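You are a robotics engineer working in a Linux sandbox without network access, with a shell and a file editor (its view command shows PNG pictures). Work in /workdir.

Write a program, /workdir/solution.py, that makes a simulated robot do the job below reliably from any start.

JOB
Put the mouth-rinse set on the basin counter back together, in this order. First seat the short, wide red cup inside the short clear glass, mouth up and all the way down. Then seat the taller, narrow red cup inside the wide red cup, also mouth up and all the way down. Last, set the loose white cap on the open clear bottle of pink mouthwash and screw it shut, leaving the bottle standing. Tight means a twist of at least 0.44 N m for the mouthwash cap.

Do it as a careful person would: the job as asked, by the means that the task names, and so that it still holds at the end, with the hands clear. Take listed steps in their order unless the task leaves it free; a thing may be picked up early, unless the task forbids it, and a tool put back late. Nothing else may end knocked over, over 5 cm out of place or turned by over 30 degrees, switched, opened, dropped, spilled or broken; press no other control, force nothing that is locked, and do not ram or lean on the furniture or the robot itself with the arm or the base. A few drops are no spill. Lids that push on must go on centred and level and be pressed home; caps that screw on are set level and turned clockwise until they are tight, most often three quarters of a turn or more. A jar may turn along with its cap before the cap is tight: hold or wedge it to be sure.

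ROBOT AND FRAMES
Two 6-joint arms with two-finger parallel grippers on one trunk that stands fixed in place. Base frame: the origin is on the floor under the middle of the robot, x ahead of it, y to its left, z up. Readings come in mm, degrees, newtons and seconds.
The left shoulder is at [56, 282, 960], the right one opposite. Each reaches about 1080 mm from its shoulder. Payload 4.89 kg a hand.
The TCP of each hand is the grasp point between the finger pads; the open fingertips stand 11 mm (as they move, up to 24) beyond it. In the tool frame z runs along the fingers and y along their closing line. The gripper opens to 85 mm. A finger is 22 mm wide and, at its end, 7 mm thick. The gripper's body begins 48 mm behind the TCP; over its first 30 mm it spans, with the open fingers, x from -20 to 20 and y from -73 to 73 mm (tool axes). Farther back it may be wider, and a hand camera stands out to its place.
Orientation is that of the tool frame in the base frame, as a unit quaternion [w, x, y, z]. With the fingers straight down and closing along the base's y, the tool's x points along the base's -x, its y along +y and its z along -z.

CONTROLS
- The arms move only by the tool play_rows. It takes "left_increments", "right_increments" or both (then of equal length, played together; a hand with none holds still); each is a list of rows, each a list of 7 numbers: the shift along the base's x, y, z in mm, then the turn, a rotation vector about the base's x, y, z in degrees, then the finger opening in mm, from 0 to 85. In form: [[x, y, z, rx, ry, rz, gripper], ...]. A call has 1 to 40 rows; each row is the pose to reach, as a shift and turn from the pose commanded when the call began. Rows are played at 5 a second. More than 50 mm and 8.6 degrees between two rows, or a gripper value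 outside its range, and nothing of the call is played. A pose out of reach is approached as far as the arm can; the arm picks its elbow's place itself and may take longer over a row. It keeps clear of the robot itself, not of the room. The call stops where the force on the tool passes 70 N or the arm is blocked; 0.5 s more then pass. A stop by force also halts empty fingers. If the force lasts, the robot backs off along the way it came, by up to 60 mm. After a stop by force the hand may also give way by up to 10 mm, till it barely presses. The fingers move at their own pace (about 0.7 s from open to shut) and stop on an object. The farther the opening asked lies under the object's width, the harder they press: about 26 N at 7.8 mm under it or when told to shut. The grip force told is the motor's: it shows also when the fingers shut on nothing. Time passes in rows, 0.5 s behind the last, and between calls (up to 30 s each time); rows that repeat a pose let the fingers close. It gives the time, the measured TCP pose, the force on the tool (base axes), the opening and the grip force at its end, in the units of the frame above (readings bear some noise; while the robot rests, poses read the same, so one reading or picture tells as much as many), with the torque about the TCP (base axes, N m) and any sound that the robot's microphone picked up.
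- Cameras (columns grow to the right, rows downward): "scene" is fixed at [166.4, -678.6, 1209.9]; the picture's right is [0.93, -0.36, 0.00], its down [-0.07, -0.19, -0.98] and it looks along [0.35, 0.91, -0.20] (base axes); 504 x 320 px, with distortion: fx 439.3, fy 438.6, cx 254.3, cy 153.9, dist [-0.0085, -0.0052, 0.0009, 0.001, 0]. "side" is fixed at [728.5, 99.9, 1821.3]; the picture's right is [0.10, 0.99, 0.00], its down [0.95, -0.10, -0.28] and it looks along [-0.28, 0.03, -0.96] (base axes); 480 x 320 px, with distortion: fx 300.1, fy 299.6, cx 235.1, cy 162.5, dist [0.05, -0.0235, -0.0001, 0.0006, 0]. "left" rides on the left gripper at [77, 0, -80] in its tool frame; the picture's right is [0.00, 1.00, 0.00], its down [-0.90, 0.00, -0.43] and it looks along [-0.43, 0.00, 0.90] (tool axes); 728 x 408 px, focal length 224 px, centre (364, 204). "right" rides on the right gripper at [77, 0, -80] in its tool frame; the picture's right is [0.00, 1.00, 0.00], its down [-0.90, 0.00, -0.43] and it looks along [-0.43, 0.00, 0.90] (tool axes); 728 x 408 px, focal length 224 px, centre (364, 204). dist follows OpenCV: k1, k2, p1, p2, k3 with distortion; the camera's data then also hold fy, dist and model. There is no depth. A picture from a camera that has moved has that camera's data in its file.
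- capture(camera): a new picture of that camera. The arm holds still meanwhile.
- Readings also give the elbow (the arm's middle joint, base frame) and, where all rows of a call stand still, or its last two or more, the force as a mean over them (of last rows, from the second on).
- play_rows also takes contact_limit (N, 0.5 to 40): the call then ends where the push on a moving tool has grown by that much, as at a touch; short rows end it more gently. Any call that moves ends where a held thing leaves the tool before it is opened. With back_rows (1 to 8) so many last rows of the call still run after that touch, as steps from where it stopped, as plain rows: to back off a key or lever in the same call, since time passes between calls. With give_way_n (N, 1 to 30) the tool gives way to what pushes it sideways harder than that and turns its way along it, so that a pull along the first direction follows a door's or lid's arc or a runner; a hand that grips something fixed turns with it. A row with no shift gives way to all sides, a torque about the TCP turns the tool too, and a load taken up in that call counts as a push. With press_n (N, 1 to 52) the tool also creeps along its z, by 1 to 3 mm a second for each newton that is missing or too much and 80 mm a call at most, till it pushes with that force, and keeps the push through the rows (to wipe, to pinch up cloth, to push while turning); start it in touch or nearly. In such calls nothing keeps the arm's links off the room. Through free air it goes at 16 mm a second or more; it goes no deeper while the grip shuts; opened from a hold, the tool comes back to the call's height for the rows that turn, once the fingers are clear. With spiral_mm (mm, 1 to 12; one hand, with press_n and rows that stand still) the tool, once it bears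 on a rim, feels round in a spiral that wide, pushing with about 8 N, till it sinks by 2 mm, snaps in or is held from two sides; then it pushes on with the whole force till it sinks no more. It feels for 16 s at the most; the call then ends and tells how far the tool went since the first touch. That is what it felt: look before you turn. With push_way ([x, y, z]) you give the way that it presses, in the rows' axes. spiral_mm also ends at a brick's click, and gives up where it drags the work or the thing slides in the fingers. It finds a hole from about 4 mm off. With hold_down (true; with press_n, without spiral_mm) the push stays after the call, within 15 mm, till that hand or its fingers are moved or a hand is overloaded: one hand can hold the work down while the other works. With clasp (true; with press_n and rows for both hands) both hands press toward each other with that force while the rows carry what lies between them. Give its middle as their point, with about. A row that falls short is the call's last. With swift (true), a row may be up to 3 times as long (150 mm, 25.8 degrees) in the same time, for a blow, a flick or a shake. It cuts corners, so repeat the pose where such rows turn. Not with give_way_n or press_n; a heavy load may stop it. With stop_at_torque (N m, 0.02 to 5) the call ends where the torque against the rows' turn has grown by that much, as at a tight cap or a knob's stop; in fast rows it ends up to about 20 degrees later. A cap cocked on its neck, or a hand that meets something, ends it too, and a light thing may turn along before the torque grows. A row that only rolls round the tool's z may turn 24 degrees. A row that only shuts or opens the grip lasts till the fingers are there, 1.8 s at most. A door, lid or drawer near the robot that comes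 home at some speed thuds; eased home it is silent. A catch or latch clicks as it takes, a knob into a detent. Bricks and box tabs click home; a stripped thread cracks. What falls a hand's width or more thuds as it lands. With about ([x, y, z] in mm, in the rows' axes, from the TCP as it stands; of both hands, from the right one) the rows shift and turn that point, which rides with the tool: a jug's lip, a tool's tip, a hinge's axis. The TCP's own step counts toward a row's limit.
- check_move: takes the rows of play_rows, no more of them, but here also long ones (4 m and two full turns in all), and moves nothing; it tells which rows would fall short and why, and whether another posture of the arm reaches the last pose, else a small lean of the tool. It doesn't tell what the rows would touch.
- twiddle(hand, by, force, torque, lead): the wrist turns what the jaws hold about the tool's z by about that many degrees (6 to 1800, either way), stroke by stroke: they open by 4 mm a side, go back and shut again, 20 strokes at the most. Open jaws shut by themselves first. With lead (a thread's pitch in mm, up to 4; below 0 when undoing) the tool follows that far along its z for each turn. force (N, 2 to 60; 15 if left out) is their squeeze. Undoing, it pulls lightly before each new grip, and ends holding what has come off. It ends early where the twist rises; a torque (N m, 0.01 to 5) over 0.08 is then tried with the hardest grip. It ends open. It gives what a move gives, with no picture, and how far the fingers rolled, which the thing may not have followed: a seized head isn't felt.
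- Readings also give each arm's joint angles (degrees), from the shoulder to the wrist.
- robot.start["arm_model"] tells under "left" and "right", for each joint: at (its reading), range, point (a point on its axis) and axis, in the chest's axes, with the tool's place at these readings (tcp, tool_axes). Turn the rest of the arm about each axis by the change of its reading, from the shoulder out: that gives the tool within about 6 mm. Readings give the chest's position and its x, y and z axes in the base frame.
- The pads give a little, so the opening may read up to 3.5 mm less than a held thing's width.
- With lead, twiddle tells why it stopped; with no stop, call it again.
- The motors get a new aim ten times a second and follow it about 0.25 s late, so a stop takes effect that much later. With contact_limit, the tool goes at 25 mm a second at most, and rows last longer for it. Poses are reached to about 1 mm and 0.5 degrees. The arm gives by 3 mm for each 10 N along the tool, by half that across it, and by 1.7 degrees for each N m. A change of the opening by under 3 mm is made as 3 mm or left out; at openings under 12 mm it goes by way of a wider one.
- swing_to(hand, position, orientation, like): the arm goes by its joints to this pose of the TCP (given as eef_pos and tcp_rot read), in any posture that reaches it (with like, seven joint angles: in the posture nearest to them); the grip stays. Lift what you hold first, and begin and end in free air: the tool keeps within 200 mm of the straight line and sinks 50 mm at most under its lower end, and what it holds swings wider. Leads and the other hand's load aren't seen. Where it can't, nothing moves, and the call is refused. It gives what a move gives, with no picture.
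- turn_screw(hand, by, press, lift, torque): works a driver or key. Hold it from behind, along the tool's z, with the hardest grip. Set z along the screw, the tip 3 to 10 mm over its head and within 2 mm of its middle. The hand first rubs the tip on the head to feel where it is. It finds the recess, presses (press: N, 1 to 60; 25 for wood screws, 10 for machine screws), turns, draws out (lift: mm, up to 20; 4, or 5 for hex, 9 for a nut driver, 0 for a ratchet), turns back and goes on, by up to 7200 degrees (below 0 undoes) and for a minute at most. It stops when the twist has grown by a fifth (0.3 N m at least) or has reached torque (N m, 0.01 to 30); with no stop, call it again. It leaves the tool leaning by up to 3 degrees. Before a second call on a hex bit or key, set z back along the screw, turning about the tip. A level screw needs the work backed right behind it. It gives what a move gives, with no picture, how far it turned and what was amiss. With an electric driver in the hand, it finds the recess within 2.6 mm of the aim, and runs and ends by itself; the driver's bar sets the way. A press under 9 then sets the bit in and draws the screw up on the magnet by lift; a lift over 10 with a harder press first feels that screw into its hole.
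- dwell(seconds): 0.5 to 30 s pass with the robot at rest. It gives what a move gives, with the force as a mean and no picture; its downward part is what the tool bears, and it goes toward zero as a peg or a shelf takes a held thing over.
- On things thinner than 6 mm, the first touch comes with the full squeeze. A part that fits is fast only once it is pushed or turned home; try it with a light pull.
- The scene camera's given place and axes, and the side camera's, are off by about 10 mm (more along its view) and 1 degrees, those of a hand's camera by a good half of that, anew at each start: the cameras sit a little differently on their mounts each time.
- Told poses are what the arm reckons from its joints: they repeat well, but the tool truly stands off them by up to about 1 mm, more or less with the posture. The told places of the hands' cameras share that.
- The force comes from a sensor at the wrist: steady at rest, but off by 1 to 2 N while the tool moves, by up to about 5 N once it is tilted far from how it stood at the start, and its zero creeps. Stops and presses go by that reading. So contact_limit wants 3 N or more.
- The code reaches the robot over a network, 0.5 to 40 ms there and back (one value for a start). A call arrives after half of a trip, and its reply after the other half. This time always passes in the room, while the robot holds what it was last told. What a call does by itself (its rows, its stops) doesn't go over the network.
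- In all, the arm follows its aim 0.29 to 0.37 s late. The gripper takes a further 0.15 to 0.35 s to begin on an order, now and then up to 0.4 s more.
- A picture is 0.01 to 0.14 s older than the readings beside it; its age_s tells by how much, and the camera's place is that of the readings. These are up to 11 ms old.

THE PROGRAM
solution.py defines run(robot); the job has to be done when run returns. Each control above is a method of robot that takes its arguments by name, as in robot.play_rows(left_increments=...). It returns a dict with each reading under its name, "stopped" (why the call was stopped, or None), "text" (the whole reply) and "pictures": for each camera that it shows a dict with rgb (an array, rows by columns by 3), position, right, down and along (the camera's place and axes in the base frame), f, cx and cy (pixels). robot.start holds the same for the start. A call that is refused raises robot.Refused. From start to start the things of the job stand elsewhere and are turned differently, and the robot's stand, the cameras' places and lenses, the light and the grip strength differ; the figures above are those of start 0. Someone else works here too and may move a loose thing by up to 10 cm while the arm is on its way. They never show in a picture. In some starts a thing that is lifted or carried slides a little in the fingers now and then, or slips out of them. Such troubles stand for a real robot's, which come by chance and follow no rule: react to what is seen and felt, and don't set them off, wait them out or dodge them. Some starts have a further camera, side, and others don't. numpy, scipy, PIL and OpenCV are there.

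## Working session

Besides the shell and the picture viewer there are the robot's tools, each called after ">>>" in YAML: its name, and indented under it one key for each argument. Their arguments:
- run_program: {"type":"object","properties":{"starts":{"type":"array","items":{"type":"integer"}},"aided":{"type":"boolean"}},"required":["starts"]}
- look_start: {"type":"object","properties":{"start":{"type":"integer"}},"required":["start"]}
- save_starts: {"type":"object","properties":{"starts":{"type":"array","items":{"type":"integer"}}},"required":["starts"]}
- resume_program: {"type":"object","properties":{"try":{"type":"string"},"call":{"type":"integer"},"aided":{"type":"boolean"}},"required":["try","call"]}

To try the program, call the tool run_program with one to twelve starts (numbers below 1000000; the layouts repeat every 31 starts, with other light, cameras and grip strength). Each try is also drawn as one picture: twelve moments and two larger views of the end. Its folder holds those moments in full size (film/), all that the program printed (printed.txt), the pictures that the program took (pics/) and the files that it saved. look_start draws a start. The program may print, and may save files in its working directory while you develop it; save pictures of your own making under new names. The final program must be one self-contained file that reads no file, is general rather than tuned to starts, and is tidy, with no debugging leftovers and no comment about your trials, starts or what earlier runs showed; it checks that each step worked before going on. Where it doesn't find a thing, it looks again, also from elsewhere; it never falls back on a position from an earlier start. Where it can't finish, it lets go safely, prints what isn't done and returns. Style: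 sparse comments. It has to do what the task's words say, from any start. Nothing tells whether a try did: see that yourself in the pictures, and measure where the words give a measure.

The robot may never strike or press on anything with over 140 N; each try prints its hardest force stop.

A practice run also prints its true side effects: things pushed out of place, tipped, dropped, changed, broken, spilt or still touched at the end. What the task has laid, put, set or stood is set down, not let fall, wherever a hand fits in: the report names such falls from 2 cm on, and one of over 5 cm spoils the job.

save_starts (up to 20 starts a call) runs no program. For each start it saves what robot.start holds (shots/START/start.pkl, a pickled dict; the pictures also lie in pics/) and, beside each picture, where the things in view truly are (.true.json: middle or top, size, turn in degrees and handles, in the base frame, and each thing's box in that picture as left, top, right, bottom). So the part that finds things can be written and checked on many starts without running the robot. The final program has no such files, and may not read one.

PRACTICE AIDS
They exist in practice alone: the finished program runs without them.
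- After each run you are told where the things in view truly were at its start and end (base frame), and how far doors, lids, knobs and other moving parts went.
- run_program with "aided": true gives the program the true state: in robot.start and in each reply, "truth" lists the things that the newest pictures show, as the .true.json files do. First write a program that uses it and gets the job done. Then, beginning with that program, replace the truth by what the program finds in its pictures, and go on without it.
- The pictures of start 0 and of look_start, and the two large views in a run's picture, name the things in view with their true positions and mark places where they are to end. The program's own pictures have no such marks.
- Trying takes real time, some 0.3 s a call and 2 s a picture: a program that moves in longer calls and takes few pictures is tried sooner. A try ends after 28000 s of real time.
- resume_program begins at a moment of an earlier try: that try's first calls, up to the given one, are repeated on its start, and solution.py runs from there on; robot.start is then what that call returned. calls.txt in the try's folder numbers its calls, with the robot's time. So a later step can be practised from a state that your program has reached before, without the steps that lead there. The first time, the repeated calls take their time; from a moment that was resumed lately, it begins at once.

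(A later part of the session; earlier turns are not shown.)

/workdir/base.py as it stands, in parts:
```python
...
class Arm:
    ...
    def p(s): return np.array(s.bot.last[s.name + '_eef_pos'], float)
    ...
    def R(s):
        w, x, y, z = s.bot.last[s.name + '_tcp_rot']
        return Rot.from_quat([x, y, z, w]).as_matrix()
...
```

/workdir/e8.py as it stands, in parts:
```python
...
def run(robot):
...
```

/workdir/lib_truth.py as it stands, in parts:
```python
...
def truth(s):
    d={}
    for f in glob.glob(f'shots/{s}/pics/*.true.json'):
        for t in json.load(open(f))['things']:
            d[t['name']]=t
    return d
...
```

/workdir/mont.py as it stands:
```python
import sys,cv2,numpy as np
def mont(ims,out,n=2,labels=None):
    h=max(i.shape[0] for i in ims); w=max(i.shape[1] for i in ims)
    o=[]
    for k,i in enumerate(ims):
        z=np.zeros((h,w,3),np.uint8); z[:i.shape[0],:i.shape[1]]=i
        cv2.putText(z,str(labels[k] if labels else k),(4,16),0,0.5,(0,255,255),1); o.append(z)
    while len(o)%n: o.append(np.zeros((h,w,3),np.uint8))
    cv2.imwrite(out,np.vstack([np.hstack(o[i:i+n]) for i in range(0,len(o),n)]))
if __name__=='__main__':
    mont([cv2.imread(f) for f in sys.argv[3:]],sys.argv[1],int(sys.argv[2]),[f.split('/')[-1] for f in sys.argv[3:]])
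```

View /workdir/v/b.png

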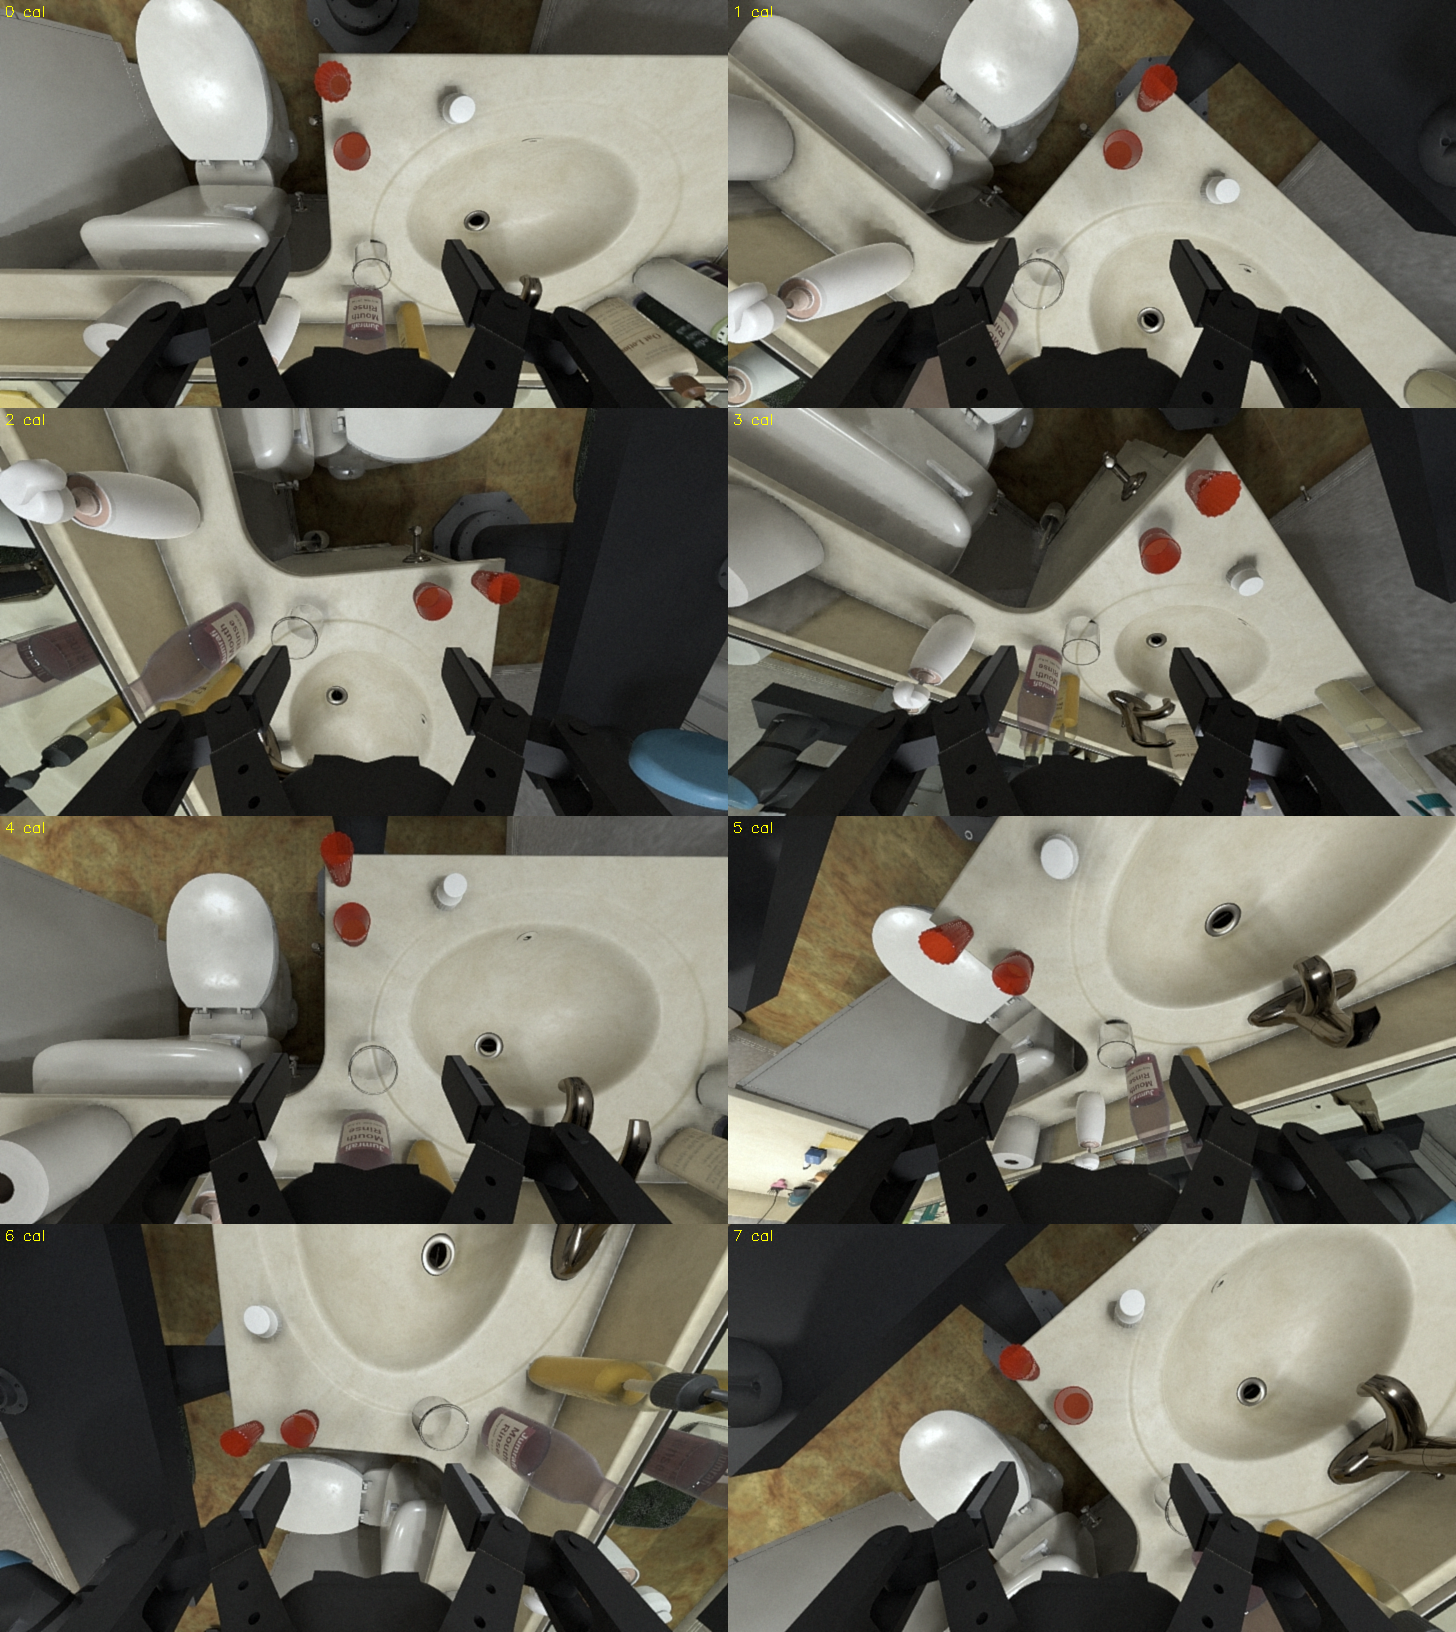

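View /workdir/v/a.png

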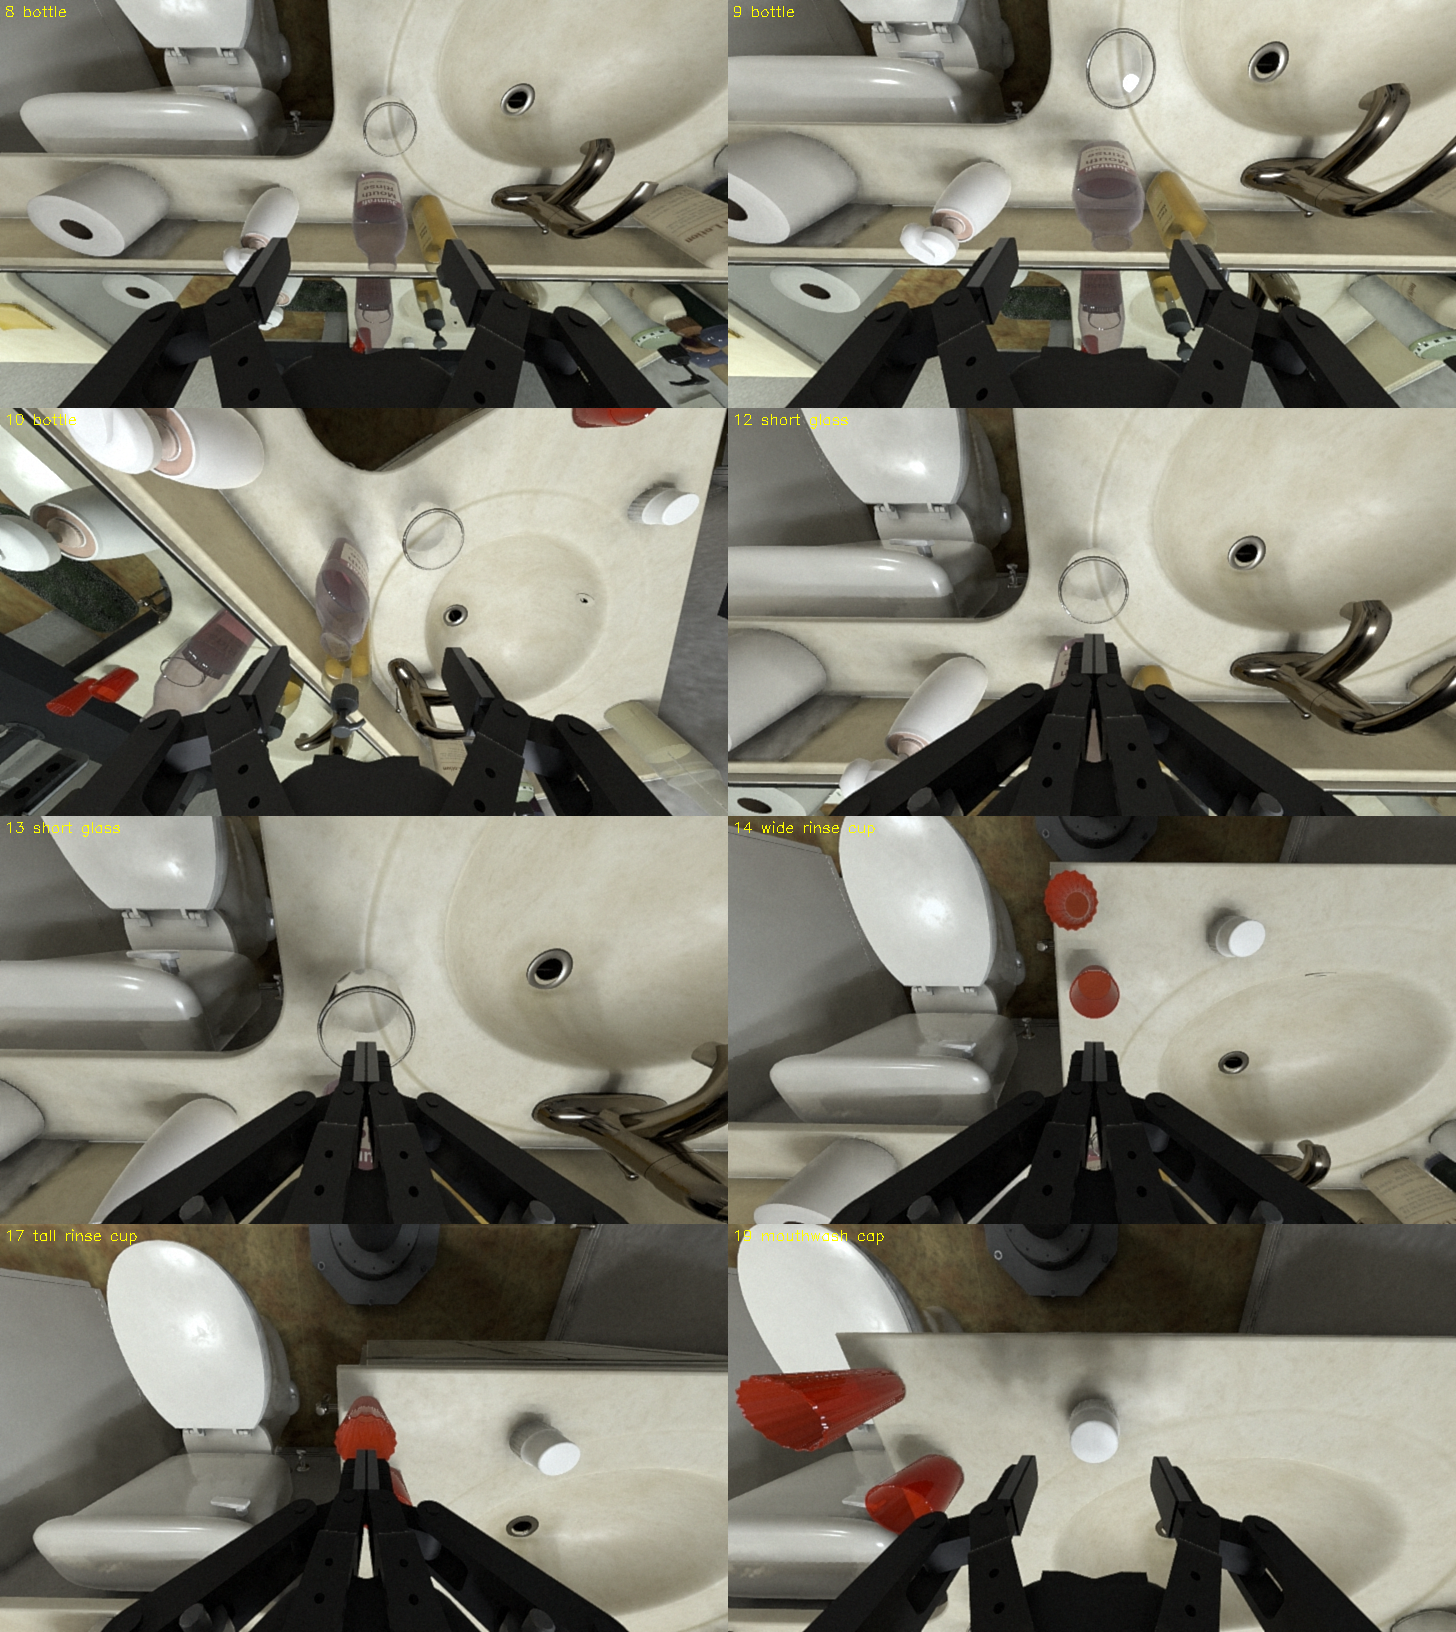

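```bash
cd /workdir && cat > cal.py <<'EOF'
import numpy as np, cv2, pickle, sys, time, itertools
from scipy.spatial.transform import Rotation as Rot
from scipy.optimize import least_squares
def axes(p): return np.array([p['right'],p['down'],p['along']]).T
def feats(p):
    g=cv2.cvtColor(p['rgb'],cv2.COLOR_RGB2GRAY)
    g=cv2.createCLAHE(2.0,(6,4)).apply(g)
    k,d=cv2.SIFT_create(1500,contrastThreshold=0.02).detectAndCompute(g,None)
    uv=np.array([q.pt for q in k])
    d=np.sqrt(d/d.sum(1,keepdims=True))
    return uv,d.astype(np.float32)
def rays(p,uv,f=None):
    f=f or p['f']
    r=np.c_[(uv[:,0]-p['cx'])/f,(uv[:,1]-p['cy'])/f,np.ones(len(uv))]
    return r
def epi(Pa,Ra,ra,Pb,Rb,rb):
    a=np.einsum('...ij,...j->...i',Ra,ra); b=np.einsum('...ij,...j->...i',Rb,rb)
    t=Pb-Pa
    na=np.cross(t,b); nb=np.cross(t,a)
    e=(a*na).sum(-1)
    ga=np.einsum('...ji,...j->...i',Ra,na)[...,:2]; gb=np.einsum('...ji,...j->...i',Rb,nb)[...,:2]
    return e/np.sqrt((ga**2).sum(-1)+(gb**2).sum(-1))
def matches(P):
    F=[feats(p) for p in P]; out=[]
    for i,j in itertools.combinations(range(len(P)),2):
        m=cv2.BFMatcher().knnMatch(F[i][1],F[j][1],2)
        m=np.array([(a.queryIdx,a.trainIdx) for a,b in m if a.distance<0.8*b.distance])
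        ua,ub=F[i][0][m[:,0]],F[j][0][m[:,1]]
        ok=np.linalg.norm(ua-ub,axis=1)>4
        e=epi(P[i]['position'],axes(P[i]),rays(P[i],ua),P[j]['position'],axes(P[j]),rays(P[j],ub))*P[i]['f']
        ok&=abs(e)<10
        out.append(np.c_[np.full(ok.sum(),i),np.full(ok.sum(),j),ua[ok],ub[ok]])
    return np.vstack(out)
def solve(P,M,extra=False,off=0.0):
    C=np.array([p['position'] for p in P]); A=np.array([axes(p) for p in P])
    i,j=M[:,0].astype(int),M[:,1].astype(int)
    def res(x):
        c=C+A@x[:3]; R=A@Rot.from_rotvec(x[3:6],degrees=True).as_matrix()
        f=P[0]['f']*(1+x[6]/100) if extra else P[0]['f']
        return epi(c[i],R[i],rays(P[0],M[:,2:4]+off,f),c[j],R[j],rays(P[0],M[:,4:6]+off,f))*f
    x=np.zeros(7)
    for s in (3,1,0.5):
        r=least_squares(lambda x:np.r_[res(x),x[:3]/30,x[3:6]/3,x[6]/3],x,loss='cauchy',f_scale=s); x=r.x
    e=res(x)
    J=r.jac; cov=np.linalg.inv(J.T@J)*0.4**2
    return x,e,np.sqrt(np.diag(cov))
if __name__=='__main__':
  np.set_printoptions(precision=2,suppress=True,linewidth=160)
  for s in [0,2,3,6,10,14,17,19]:
    L=pickle.load(open(f'runs/009_start{s}/log.pkl','rb'))
    for name,idx in [('cal8',range(8)),('all',range(20)),('c4',[0,1,2,7])]:
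        t=time.time(); P=[L[k][2] for k in idx]; M=matches(P)
        for extra in (0,1):
            x,e,sd=solve(P,M,extra)
            print(s,name,extra,len(M),(abs(e)<1).sum(),'med %.2f'%np.median(abs(e)),x,sd,'%.1fs'%(time.time()-t))
EOF
python3 cal.py
```

```text
0 cal8 0 953 726 med 0.32 [ -1.22   5.84 -12.09   0.42  -0.24  -0.79   0.  ] [0.16 0.18 0.73 0.01 0.02 0.03 1.2 ] 1.2s
0 cal8 1 953 725 med 0.32 [ -1.2    5.87 -13.68   0.42  -0.25  -0.78   0.48] [0.16 0.18 0.94 0.01 0.02 0.03 0.18] 1.3s
0 all 0 4487 2984 med 0.52 [-1.    5.48 -9.87  0.4  -0.3  -0.59  0.  ] [0.12 0.14 0.22 0.01 0.01 0.01 1.2 ] 4.9s
0 all 1 4487 2983 med 0.52 [ -1.     5.5  -10.66   0.41  -0.31  -0.58   0.19] [0.12 0.14 0.36 0.01 0.01 0.02 0.07] 5.2s
0 c4 0 292 228 med 0.30 [ -1.58   5.11 -13.52   0.33  -0.23  -0.75   0.  ] [0.37 0.37 2.16 0.03 0.04 0.11 1.2 ] 0.5s
0 c4 1 292 228 med 0.30 [ -1.37   5.3  -15.56   0.36  -0.23  -0.77   0.9 ] [0.38 0.39 2.4  0.03 0.03 0.11 0.54] 0.5s
2 cal8 0 1160 945 med 0.24 [ 2.58 -0.86  0.13 -0.02  0.08 -0.19  0.  ] [0.14 0.18 0.66 0.01 0.01 0.02 1.2 ] 1.3s
2 cal8 1 1160 945 med 0.24 [ 2.61 -0.85 -0.48 -0.02  0.07 -0.2   0.18] [0.15 0.18 0.75 0.01 0.01 0.02 0.11] 1.3s
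2 all 0 4499 3223 med 0.38 [ 2.83 -1.04 -0.39 -0.02  0.06 -0.21  0.  ] [0.11 0.13 0.24 0.01 0.01 0.01 1.2 ] 5.0s
2 all 1 4499 3222 med 0.38 [ 2.87 -0.99 -1.59 -0.03  0.06 -0.2   0.27] [0.11 0.13 0.33 0.01 0.01 0.01 0.05] 5.2s
2 c4 0 336 284 med 0.21 [ 2.48 -0.98 -2.37 -0.04  0.08 -0.2   0.  ] [0.22 0.34 1.32 0.02 0.02 0.06 1.2 ] 0.5s
2 c4 1 336 284 med 0.21 [ 2.43 -1.02 -2.18 -0.05  0.08 -0.22 -0.15] [0.24 0.35 1.35 0.03 0.03 0.07 0.24] 0.5s
3 cal8 0 1433 1195 med 0.24 [ 2.79 -0.76  2.22  0.32 -0.37  0.46  0.  ] [0.16 0.14 0.67 0.01 0.01 0.02 1.2 ] 1.3s
3 cal8 1 1433 1195 med 0.24 [ 2.82 -0.75  1.72  0.32 -0.37  0.46  0.13] [0.16 0.14 0.82 0.01 0.01 0.02 0.13] 1.3s
3 all 0 7056 5367 med 0.31 [ 2.46 -0.97  4.    0.31 -0.36  0.48  0.  ] [0.11 0.11 0.18 0.01 0.01 0.01 1.2 ] 5.4s
3 all 1 7056 5364 med 0.31 [ 2.47 -0.91  3.32  0.32 -0.36  0.49  0.18] [0.11 0.11 0.25 0.01 0.01 0.01 0.05] 5.8s
3 c4 0 406 346 med 0.22 [ 2.79 -1.51  2.73  0.24 -0.35  0.4   0.  ] [0.29 0.3  1.83 0.02 0.03 0.08 1.2 ] 0.5s
3 c4 1 406 347 med 0.21 [ 2.79 -1.51  2.99  0.24 -0.35  0.4  -0.1 ] [0.29 0.3  1.93 0.02 0.03 0.08 0.26] 0.5s
6 cal8 0 1465 1215 med 0.20 [-5.97  2.91  4.81  0.33 -0.35 -0.38  0.  ] [0.13 0.13 0.55 0.01 0.01 0.02 1.2 ] 1.1s
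6 cal8 1 1465 1216 med 0.20 [-5.94  2.92  3.88  0.33 -0.35 -0.38  0.23] [0.13 0.13 0.7  0.01 0.01 0.02 0.11] 1.2s
6 all 0 5625 4145 med 0.34 [-5.88  3.09  4.97  0.34 -0.35 -0.36  0.  ] [0.08 0.09 0.15 0.01 0.01 0.01 1.2 ] 4.4s
6 all 1 5625 4151 med 0.34 [-5.86  3.13  4.58  0.34 -0.35 -0.36  0.11] [0.08 0.09 0.21 0.01 0.01 0.01 0.04] 4.6s
6 c4 0 467 391 med 0.20 [-6.09  2.71  5.26  0.33 -0.35 -0.33  0.  ] [0.28 0.25 1.73 0.02 0.02 0.06 1.2 ] 0.5s
6 c4 1 467 392 med 0.20 [-6.1   2.67  5.85  0.32 -0.35 -0.32 -0.16] [0.28 0.25 1.98 0.02 0.02 0.06 0.28] 0.5s
10 cal8 0 927 725 med 0.32 [ 2.14 -2.71 -5.11 -0.05  0.16  0.66  0.  ] [0.21 0.19 0.88 0.01 0.02 0.04 1.2 ] 1.2s
10 cal8 1 927 725 med 0.32 [ 2.15 -2.71 -5.89 -0.05  0.16  0.66  0.18] [0.21 0.19 1.17 0.01 0.02 0.04 0.19] 1.3s
10 all 0 5337 3807 med 0.42 [ 1.67 -2.97 -5.75 -0.07  0.19  0.63  0.  ] [0.1  0.1  0.14 0.01 0.01 0.01 1.2 ] 5.4s
10 all 1 5337 3806 med 0.42 [ 1.66 -2.97 -5.72 -0.07  0.19  0.63 -0.01] [0.1  0.1  0.18 0.01 0.01 0.01 0.05] 5.7s
10 c4 0 274 212 med 0.33 [ 1.97 -2.65 -8.77 -0.11  0.2   0.56  0.  ] [0.43 0.44 2.86 0.04 0.04 0.12 1.2 ] 0.5s
10 c4 1 274 213 med 0.33 [ 1.98 -2.62 -9.16 -0.11  0.2   0.56  0.15] [0.45 0.45 3.19 0.04 0.04 0.12 0.51] 0.6s
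14 cal8 0 1515 1294 med 0.19 [-2.2  -1.26 -1.22 -0.16  0.52 -0.33  0.  ] [0.15 0.15 0.7  0.01 0.01 0.02 1.2 ] 1.4s
14 cal8 1 1515 1291 med 0.19 [-2.15 -1.3  -2.8  -0.17  0.52 -0.32  0.36] [0.15 0.15 0.87 0.01 0.01 0.02 0.12] 1.5s
14 all 0 6400 4933 med 0.30 [-2.26 -1.49 -0.48 -0.17  0.52 -0.33  0.  ] [0.09 0.11 0.19 0.01 0.01 0.01 1.2 ] 5.4s
14 all 1 6400 4933 med 0.30 [-2.26 -1.49 -0.46 -0.17  0.52 -0.33 -0.01] [0.09 0.11 0.26 0.01 0.01 0.01 0.05] 5.7s
14 c4 0 455 380 med 0.19 [-2.34 -1.27 -1.62 -0.2   0.53 -0.33  0.  ] [0.34 0.33 2.44 0.02 0.02 0.06 1.2 ] 0.5s
14 c4 1 455 381 med 0.19 [-2.32 -1.26 -1.73 -0.2   0.53 -0.33  0.07] [0.36 0.33 2.47 0.02 0.03 0.07 0.28] 0.6s
17 cal8 0 1311 1104 med 0.20 [-1.35 -1.05 -5.15 -0.25 -0.14 -0.11  0.  ] [0.15 0.16 0.56 0.01 0.01 0.02 1.2 ] 1.4s
17 cal8 1 1311 1106 med 0.20 [-1.34 -1.11 -5.8  -0.25 -0.14 -0.1   0.23] [0.15 0.16 0.67 0.01 0.01 0.02 0.13] 1.5s
17 all 0 6916 5313 med 0.29 [-1.63 -1.38 -5.78 -0.26 -0.12 -0.13  0.  ] [0.09 0.11 0.15 0.01 0.01 0.01 1.2 ] 5.6s
17 all 1 6916 5311 med 0.29 [-1.62 -1.36 -6.07 -0.26 -0.12 -0.13  0.07] [0.09 0.11 0.23 0.01 0.01 0.01 0.04] 5.8s
17 c4 0 400 337 med 0.21 [-1.54 -2.14 -1.96 -0.32 -0.1  -0.18  0.  ] [0.36 0.31 2.24 0.02 0.03 0.07 1.2 ] 0.5s
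17 c4 1 400 338 med 0.21 [-1.59 -2.23 -0.29 -0.33 -0.1  -0.2  -0.37] [0.36 0.27 1.97 0.02 0.02 0.08 0.27] 0.5s
19 cal8 0 1636 1380 med 0.23 [ 3.6  -0.03  3.14 -0.3  -0.43  0.55  0.  ] [0.14 0.14 0.61 0.01 0.01 0.02 1.2 ] 1.1s
19 cal8 1 1636 1379 med 0.23 [ 3.63 -0.04  2.84 -0.3  -0.43  0.55  0.09] [0.14 0.14 0.72 0.01 0.01 0.02 0.11] 1.2s
19 all 0 6040 4413 med 0.35 [ 3.77 -0.14  2.8  -0.3  -0.46  0.61  0.  ] [0.08 0.1  0.18 0.01 0.01 0.01 1.2 ] 3.9s
19 all 1 6040 4416 med 0.35 [ 3.79 -0.12  2.51 -0.3  -0.46  0.61  0.07] [0.08 0.1  0.26 0.01 0.01 0.01 0.05] 4.1s
19 c4 0 494 407 med 0.24 [ 3.25 -1.01  4.6  -0.33 -0.42  0.59  0.  ] [0.27 0.34 1.65 0.02 0.02 0.07 1.2 ] 0.4s
19 c4 1 494 409 med 0.24 [ 3.22 -1.01  4.83 -0.34 -0.42  0.59 -0.16] [0.26 0.34 1.65 0.02 0.02 0.07 0.23] 0.5s
```

```bash
cd /workdir && cat > mk_cal.py <<'EOF'
from cal import *
out={}
for s in [0,2,3,6,10,14,17,19]:
    L=pickle.load(open(f'runs/009_start{s}/log.pkl','rb'))
    o={}
    for name,idx in [('cal8',range(8)),('all',range(20))]:
        P=[L[k][2] for k in idx]; M=matches(P)
        o[name]=solve(P,M,0,0.5)[0][:6]
    out[s]=o
pickle.dump(out,open('cal.pkl','wb'))
EOF
python3 mk_cal.py; cat > t1.py <<'EOF'
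import pickle,cv2,numpy as np
from mont import mont
ims=[]
for s in [2,3,6,10,14,17]:
    L=pickle.load(open(f'runs/009_start{s}/log.pkl','rb'))
    im=L[0][2]['rgb'].astype(np.float32)+6
    lg=np.log(cv2.GaussianBlur(im,(0,0),0.8))
    b=lg[...,2]-lg[...,0]; 
    y=lg.mean(2)
    ref=np.median(b[60:240,400:600])
    ims.append(L[0][2]['rgb'][...,::-1][:330,150:650])
    ims.append(cv2.cvtColor(np.clip(128+(b-ref)*600,0,255).astype(np.uint8),cv2.COLOR_GRAY2BGR)[:330,150:650])
    m=(lg[...,0]+lg[...,2])/2-lg[...,1]; m-=np.median(m[60:240,400:600])
    ims.append(cv2.cvtColor(np.clip(128+m*700,0,255).astype(np.uint8),cv2.COLOR_GRAY2BGR)[:330,150:650])
mont(ims,'v/a.png',3)
EOF
python3 t1.py
```

```text
(no output)
```

View /workdir/v/a.png

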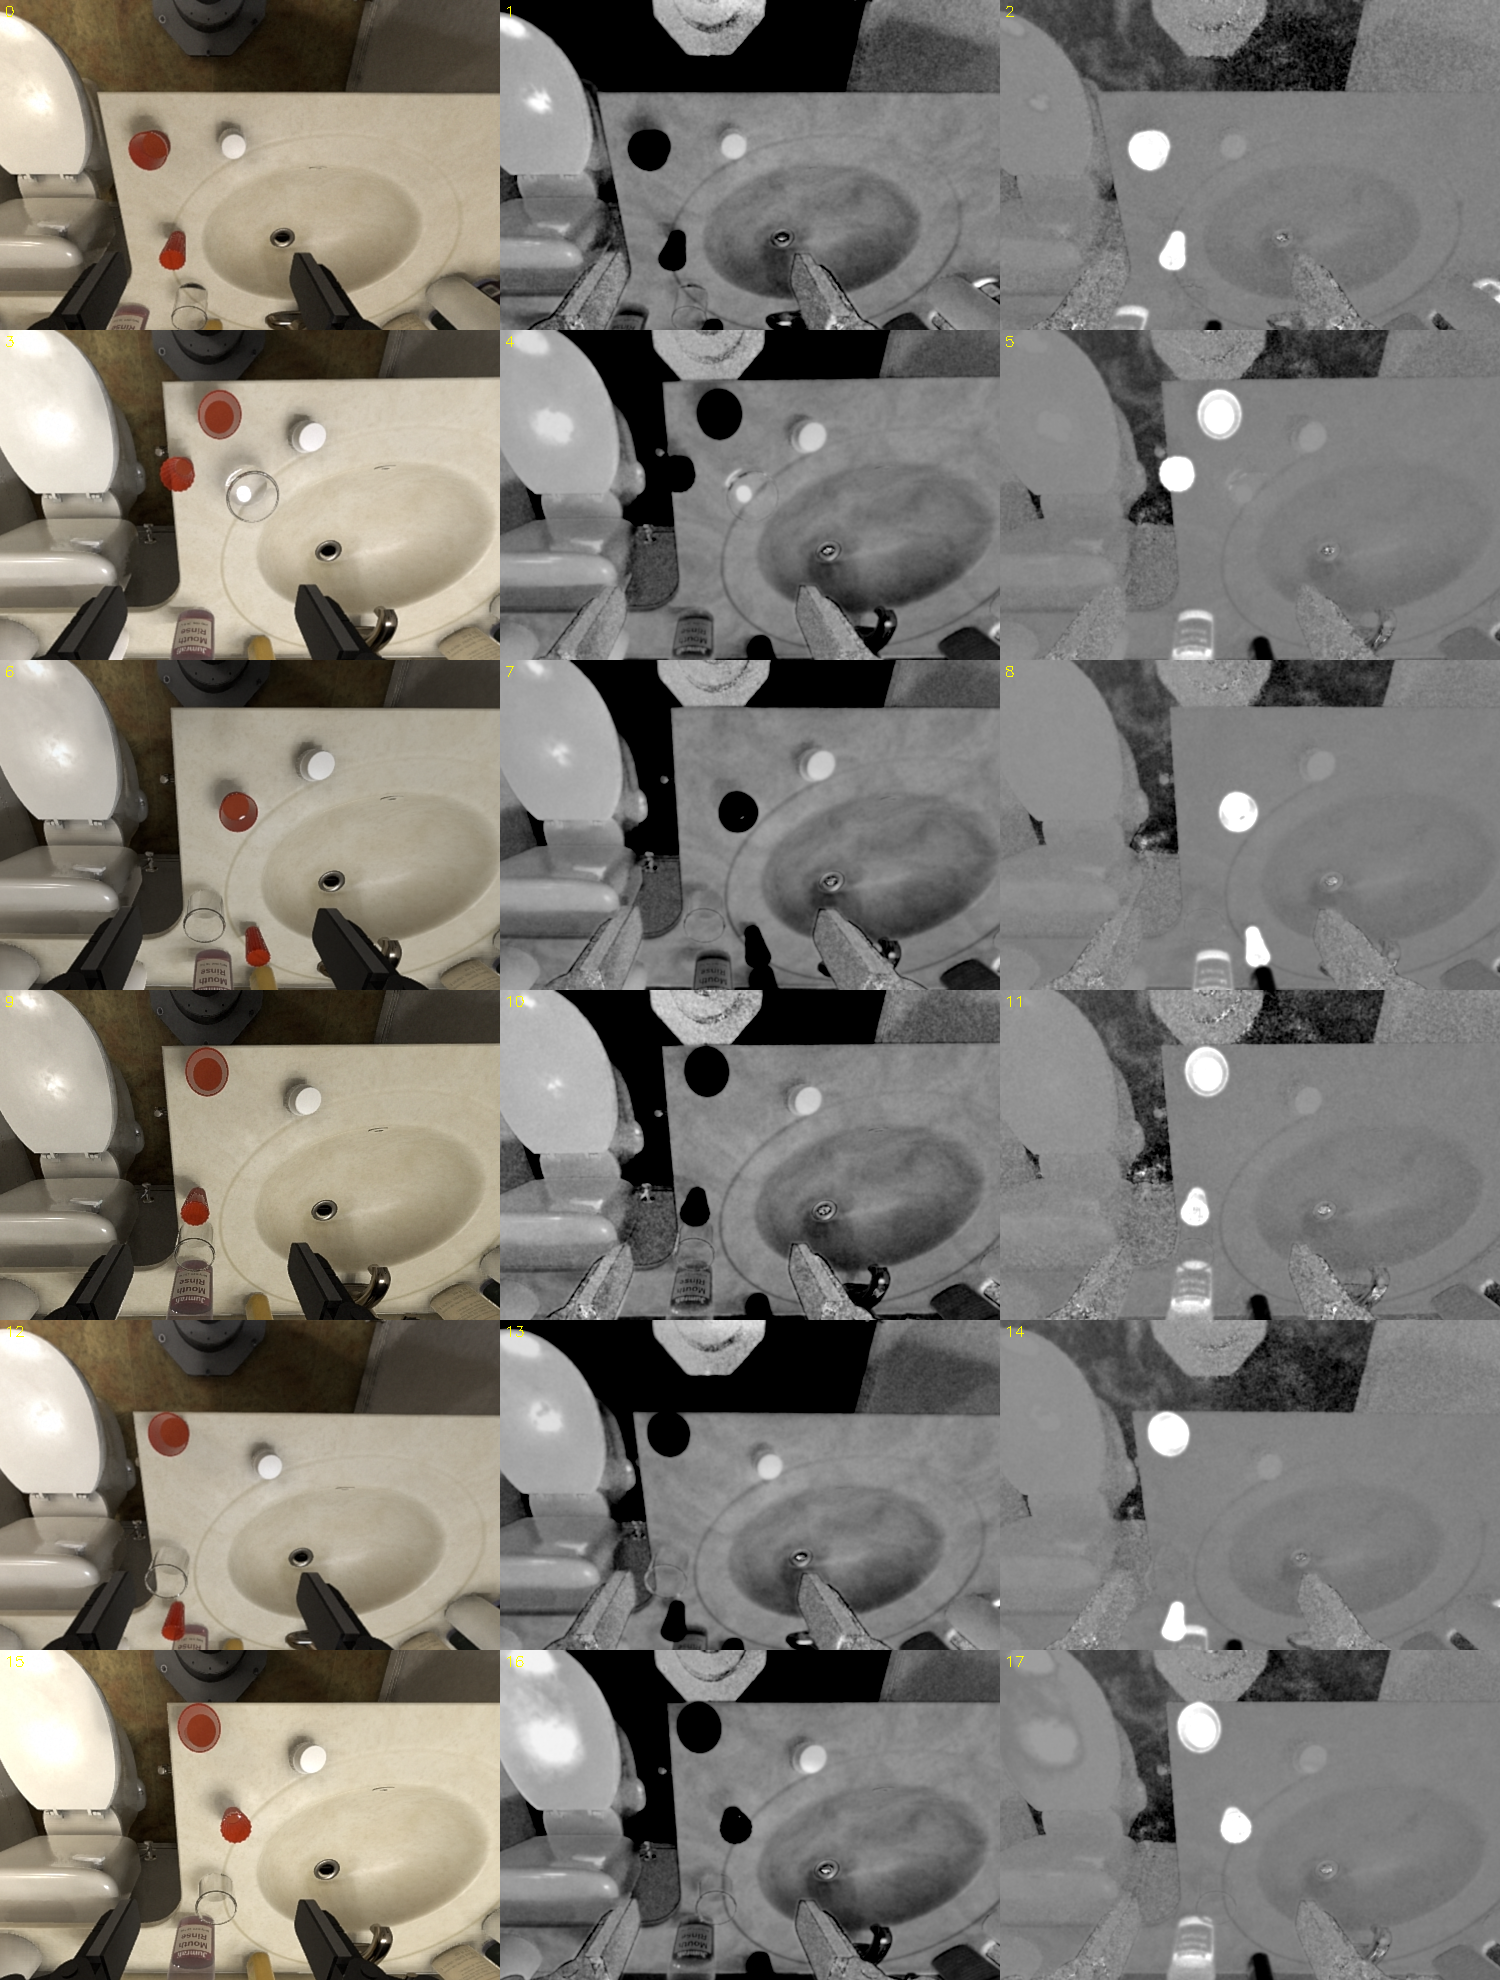

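```bash
cd /workdir && python3 -c "
import pickle
for r in ['002_start0','003_start0','004_start0','006_start0']:
    L=pickle.load(open(f'runs/{r}/log.pkl','rb'))
    print(r,[(i,e[0],e[1]) for i,e in enumerate(L)])
"; cat e6.py
```

```text
002_start0 [(0, 'over', 'left'), (1, 'wide rinse cup', 'left'), (2, 'tall rinse cup', 'left'), (3, 'mouthwash cap', 'left'), (4, 'short glass', 'left'), (5, 'b0', 'left'), (6, 'b1', 'left'), (7, 'b2', 'left'), (8, 'b3', 'left'), (9, 'b4', 'left'), (10, '', 'scene'), (11, '', 'side')]
003_start0 [(0, 'wide rinse cup', 'left'), (1, 'wide rinse cup', 'left'), (2, 'wide rinse cup', 'left'), (3, 'wide rinse cup', 'left'), (4, '', 'scene'), (5, 'wide rinse cup', 'left'), (6, 'wide rinse cup', 'left'), (7, '', 'scene'), (8, 'wide rinse cup', 'left'), (9, 'tall rinse cup', 'left'), (10, 'tall rinse cup', 'left'), (11, 'tall rinse cup', 'left'), (12, 'tall rinse cup', 'left'), (13, '', 'scene'), (14, 'tall rinse cup', 'left'), (15, 'tall rinse cup', 'left'), (16, '', 'scene'), (17, 'tall rinse cup', 'left')]
004_start0 [(0, 'mouthwash cap', 'left'), (1, 'mouthwash cap', 'left'), (2, 'mouthwash cap', 'left'), (3, 'mouthwash bottle', 'right'), (4, 'mouthwash bottle', 'right'), (5, 'mouthwash bottle', 'right'), (6, 'mouthwash bottle', 'right'), (7, 'mouthwash cap', 'left'), (8, 'mouthwash cap', 'left'), (9, 'mouthwash cap', 'right'), (10, '', 'scene'), (11, 'mouthwash cap', 'right')]
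006_start0 [(0, 'mouthwash cap', 'left'), (1, 'mouthwash cap', 'left'), (2, '', 'scene'), (3, 'mouthwash bottle', 'right'), (4, 'mouthwash bottle', 'right'), (5, 'mouthwash bottle', 'right'), (6, 'mouthwash bottle', 'right'), (7, '', 'right'), (8, 'mouthwash cap', 'left'), (9, 'mouthwash cap', 'left'), (10, 'mouthwash cap', 'right'), (11, '', 'scene'), (12, '', 'right'), (13, '', 'right'), (14, '', 'right'), (15, '', 'right'), (16, '', 'left'), (17, '', 'side')]
def run(robot):
    b = Bot(robot); L = b.left; R = b.right
    def T(n):
        for cam in ('left', 'scene', 'side', 'right'):
            try: t = tru(b.cap(cam, n), n)
            except robot.Refused: continue
            if t: return t
    def show(tag, n):
        t = tru(b.last, n)
        print(tag, n[:4], t and (np.round(np.array(t['centre']) - L.p).tolist(), t['tilt']), 'op', b.last['left_opening'], b.last['stopped'] or '', *[l for l in b.last['text'].split('\n') if not l.startswith(('left', 'right', 'chest', 'time', 'stopped'))])
    L.go([520, 100, 1150], DOWN)
    R.go([450, -400, 1200], DOWN)
    g = T('short glass')['centre']
    for n, top in [('wide rinse cup', 874), ('tall rinse cup', 892)]:
        inside = n[0] == 'w'
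        c = T(n)['centre']
        L.go([c[0], c[1], 1060], DOWN, grip=5 if inside else 62)
        for k in range(3):
            L.go([c[0], c[1], 940], DOWN)
            d = T(n)['centre']
            if np.hypot(d[0] - c[0], d[1] - c[1]) < 3: break
            print('moved', n, c, d); c = d
        if inside:
            L.go([c[0], c[1], top + 2], DOWN, step=15); show('down', n)
            L.fingers(31)
        else:
            L.go([c[0], c[1], top + 12], DOWN, step=15); show('down', n)
            L.fingers(0)
        T(n); show('grip', n)
        L.go([c[0], c[1], 985], DOWN, step=20); show('lift', n)
        T(n); show('lift', n)
        d = T('short glass')['centre']
        if np.hypot(d[0] - g[0], d[1] - g[1]) > 3: print('moved glass', g, d)
        g = d
        L.go([g[0], g[1], 985], DOWN, step=20); show('carry', n)
        d = T('short glass')['centre']; show('carry', n)
        if np.hypot(d[0] - g[0], d[1] - g[1]) > 3:
            print('moved glass', g, d); g = d
            L.go([g[0], g[1], 985], DOWN, step=20)
        L.go([g[0], g[1], top + 35], DOWN, step=15); show('low', n)
        L.go([g[0], g[1], top], DOWN, step=2, contact_limit=4); b.last['stopped'] = None; T(n); show('seat %.1f' % L.p[2], n)
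        L.fingers(2 if inside else 52)
        L.go([g[0], g[1], 985], DOWN, step=20)
        t = T(n); print('end', t['centre'], t['tilt'], g)
    n = 'mouthwash cap'
    L.go([520, 100, 1100], DOWN, grip=70)
    c = T(n)['centre']
    for k in range(3):
        L.go([c[0], c[1], 940], DOWN)
        d = T(n)['centre']
        if np.hypot(d[0] - c[0], d[1] - c[1]) < 3: break
        print('moved', n, c, d); c = d
    L.go([c[0], c[1], 851], DOWN, step=20)
    L.fingers(0); T(n); show('grip', n)
    L.go([c[0], c[1], 1110], DOWN, step=20); T(n); show('lift', n)
    t = T('mouthwash bottle')['centre']
    L.go([t[0], t[1], 1110], DOWN, step=20); T(n); show('carry', n)
    print(t, T('mouthwash bottle')['centre'])
```

```bash
cd /workdir && python3 - <<'EOF'
import pickle,cv2
from mont import mont
L=pickle.load(open('runs/006_start0/log.pkl','rb'))
L4=pickle.load(open('runs/004_start0/log.pkl','rb'))
ims=[L[i][2]['rgb'][...,::-1] for i in (3,4,6,7,10,9)]
mont(ims,'v/a.png',2,[3,4,6,7,10,9])
for i in (3,4,6,7,10,9): print(i,L[i][3]['right_eef_pos'],L[i][3]['left_eef_pos'])
EOF
```

```text
3 [599.9, -250.3, 1120.3] [500.4, 300.4, 1120.1]
4 [690.9, 33.8, 1009.4] [500.4, 300.7, 1120.1]
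6 [782.7, 20.6, 949.1] [500.4, 300.4, 1120.1]
7 [782.9, 21.0, 949.1] [500.4, 300.4, 1120.1]
10 [782.7, 21.0, 949.1] [780.2, 21.0, 1055.5]
9 [782.7, 21.0, 949.1] [780.2, 21.0, 1055.5]
```

View /workdir/v/a.png

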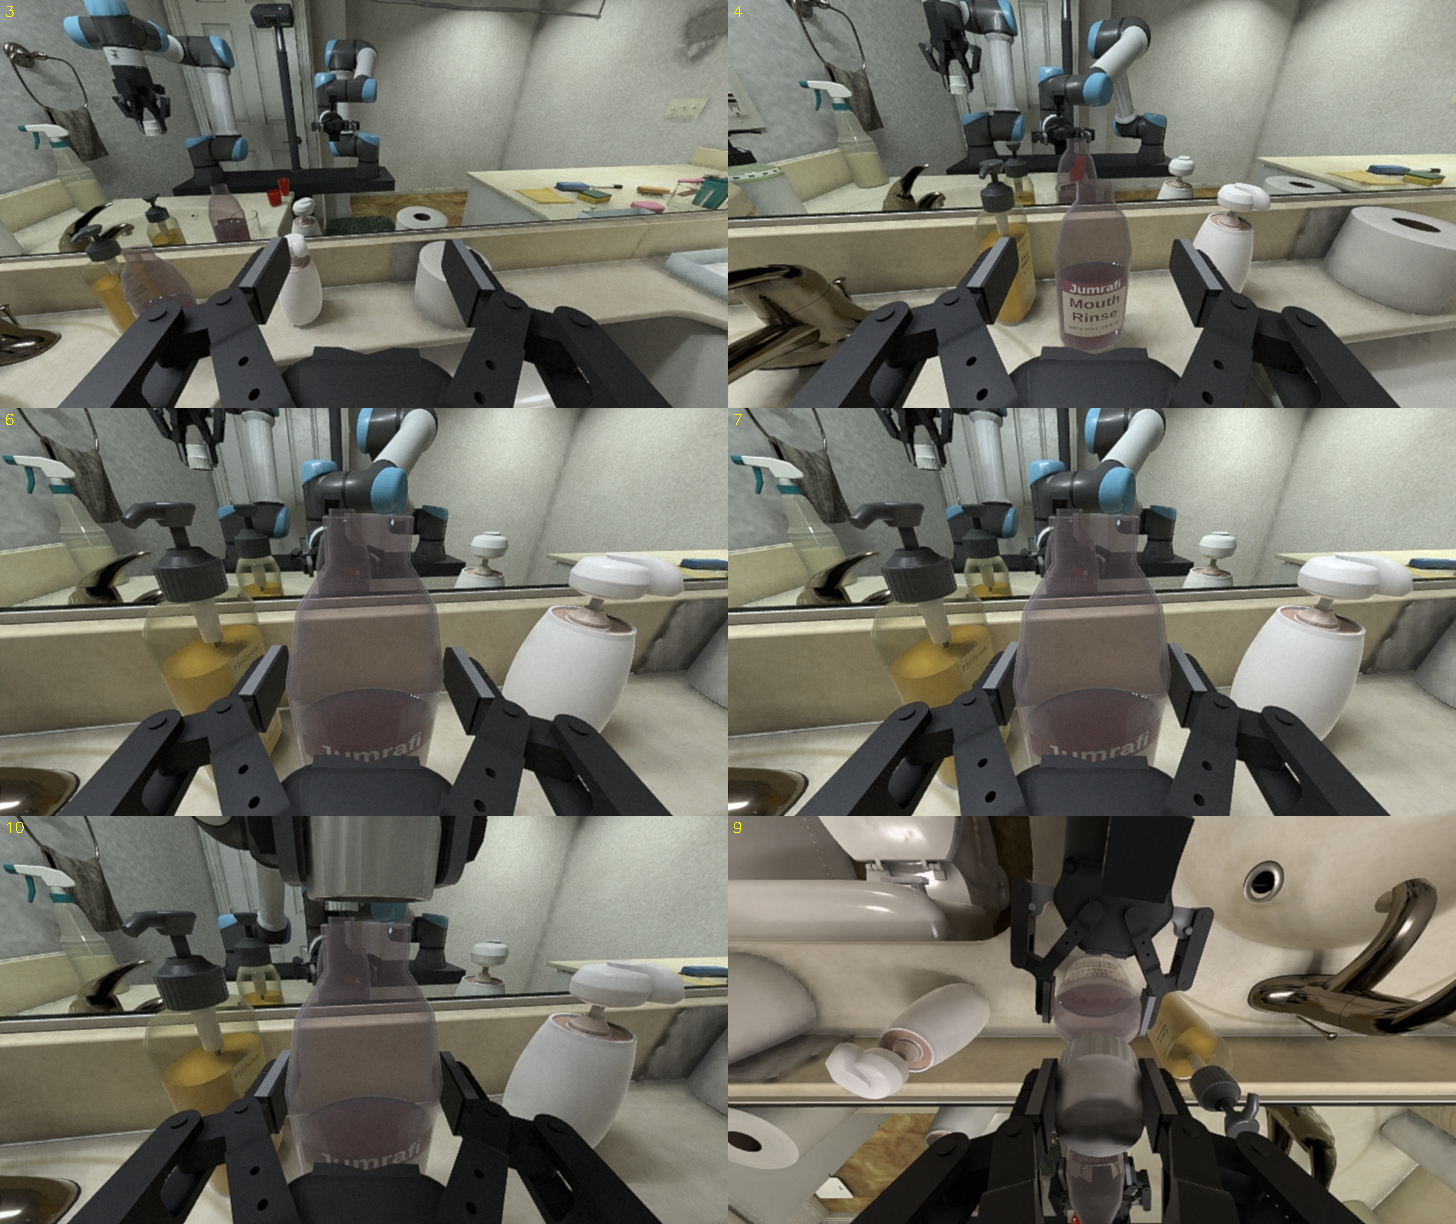

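```bash
cd /workdir && cat > vis.py <<'EOF'
import numpy as np, cv2
from scipy.spatial.transform import Rotation as Rot
UP = np.array([0.0, 0.0, 1.0])
def unit(v): return v / (np.linalg.norm(v, axis=-1, keepdims=True) + 1e-9)
def tip_length(w): return np.sqrt(57.1 ** 2 - (w / 2 - 4.9) ** 2) - 32
class View:
    def __init__(s, pic, mount, tcp, tool, opening):
        s.rgb = pic['rgb']; s.f = pic['f']; s.centre = np.array([pic['cx'], pic['cy']]) - 0.5
        A = np.array([pic['right'], pic['down'], pic['along']]).T
        s.origin = pic['position'] + A @ mount[:3]
        s.axes = A @ Rot.from_rotvec(mount[3:], degrees=True).as_matrix()
        s.clear = np.ones(s.rgb.shape[:2], np.uint8)
        w, t = opening / 2, tip_length(opening)
        parts = [[(x, y, z) for x in (-25, 38) for y in (-40, 40) for z in (-70, -68)] + [(x, y, -48) for x in (-20, 20) for y in (-32, 32)]]
        for k in (-1, 1):
            parts.append([(x, k * y, z) for x in (-12, 12) for y, z in ((w - 1, t + 1), (w + 9, t + 1), (w - 1, t - 40), (w + 15, t - 40))])
            parts.append([(x, k * y, z) for x in (-20, 20) for y, z in ((w + 2, t - 39), (w + 32, t - 48), (w / 2 + 55, -72), (5, -72))])
        for p in parts:
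            uv = s.project(tcp + np.array(p) @ tool.T)
            cv2.fillConvexPoly(s.clear, cv2.convexHull(np.int32(uv.clip(-2000, 3000))), 0)
        s.maps = {}
    def project(s, p):
        q = (p - s.origin) @ s.axes
        return q[..., :2] / np.maximum(q[..., 2:], 1) * s.f + s.centre
def load(run, side='right', key='cal8', mount=None):
    import pickle
    L = pickle.load(open(f'runs/{run}/log.pkl', 'rb'))
    if mount is None: mount = pickle.load(open('cal.pkl', 'rb'))[int(run.split('start')[1])][key]
    V = []
    for e in L:
        if e[1] not in ('left', 'right'): V.append(None); continue
        r = e[3]; w, x, y, z = r[e[1] + '_tcp_rot']
        v = View(e[2], mount, np.array(r[e[1] + '_eef_pos']), Rot.from_quat([x, y, z, w]).as_matrix(), r[e[1] + '_opening'])
        v.tag = e[0]; v.truth = {t['name']: t for t in e[4]} if len(e) > 4 and e[4] else {}
        V.append(v)
    return V
def crop(v, p, half=45, k=5, circles=()):
    c = v.project(np.array(p, float)); sc = 2 * half * v.f / ((np.array(p) - v.origin) @ v.axes[:, 2])
    k = 300 / sc
    M = np.array([[k, 0, 150 - k * c[0]], [0, k, 150 - k * c[1]]])
    im = cv2.warpAffine(v.rgb[..., ::-1], M, (300, 300), flags=cv2.INTER_CUBIC)
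    for pts in circles:
        for u in v.project(pts) @ M[:, :2].T + M[:, 2]: cv2.circle(im, (int(round(u[0])), int(round(u[1]))), 1, (0, 255, 0), -1)
    return im
def circ(c, r, n=24):
    a = np.arange(n) * 2 * np.pi / n
    return np.array(c) + r * np.c_[np.cos(a), np.sin(a), 0 * a]
EOF
cat > t2.py <<'EOF'
from vis import *
from mont import mont
V=load('009_start0',key='all')
ims=[]
for i in (12,19):
    im=V[i].rgb[...,::-1].copy(); im[...,1][V[i].clear==0]+=60; ims.append(im)
mont(ims,'v/b.png',2)
ims=[]
T=V[0].truth
P={'wide rinse cup':[(0,18),(50,27)],'tall rinse cup':[(0,14),(68,22)],'mouthwash cap':[(0,21),(18,21),(40,17.5)],'short glass':[(0,30),(67,33.5)],'mouthwash bottle':[(182,16),(197,16)]}
for n,idx in [('wide rinse cup',(1,2,14,17,19)),('tall rinse cup',(1,2,14,15,19)),('mouthwash cap',(1,14,15,17,19)),('short glass',(0,2,9,12,13)),('mouthwash bottle',(2,6,8,9,11))]:
    for i in idx:
        c=V[i].truth.get(n,T[n])['centre']
        cs=[circ([c[0],c[1],824+z],r) for z,r in P[n]]
        ims.append(crop(V[i],[c[0],c[1],824+(P[n][0][0]+P[n][-1][0])/2],half=50,circles=cs))
mont(ims,'v/a.png',5)
EOF
python3 t2.py
```

```text
(no output)
```

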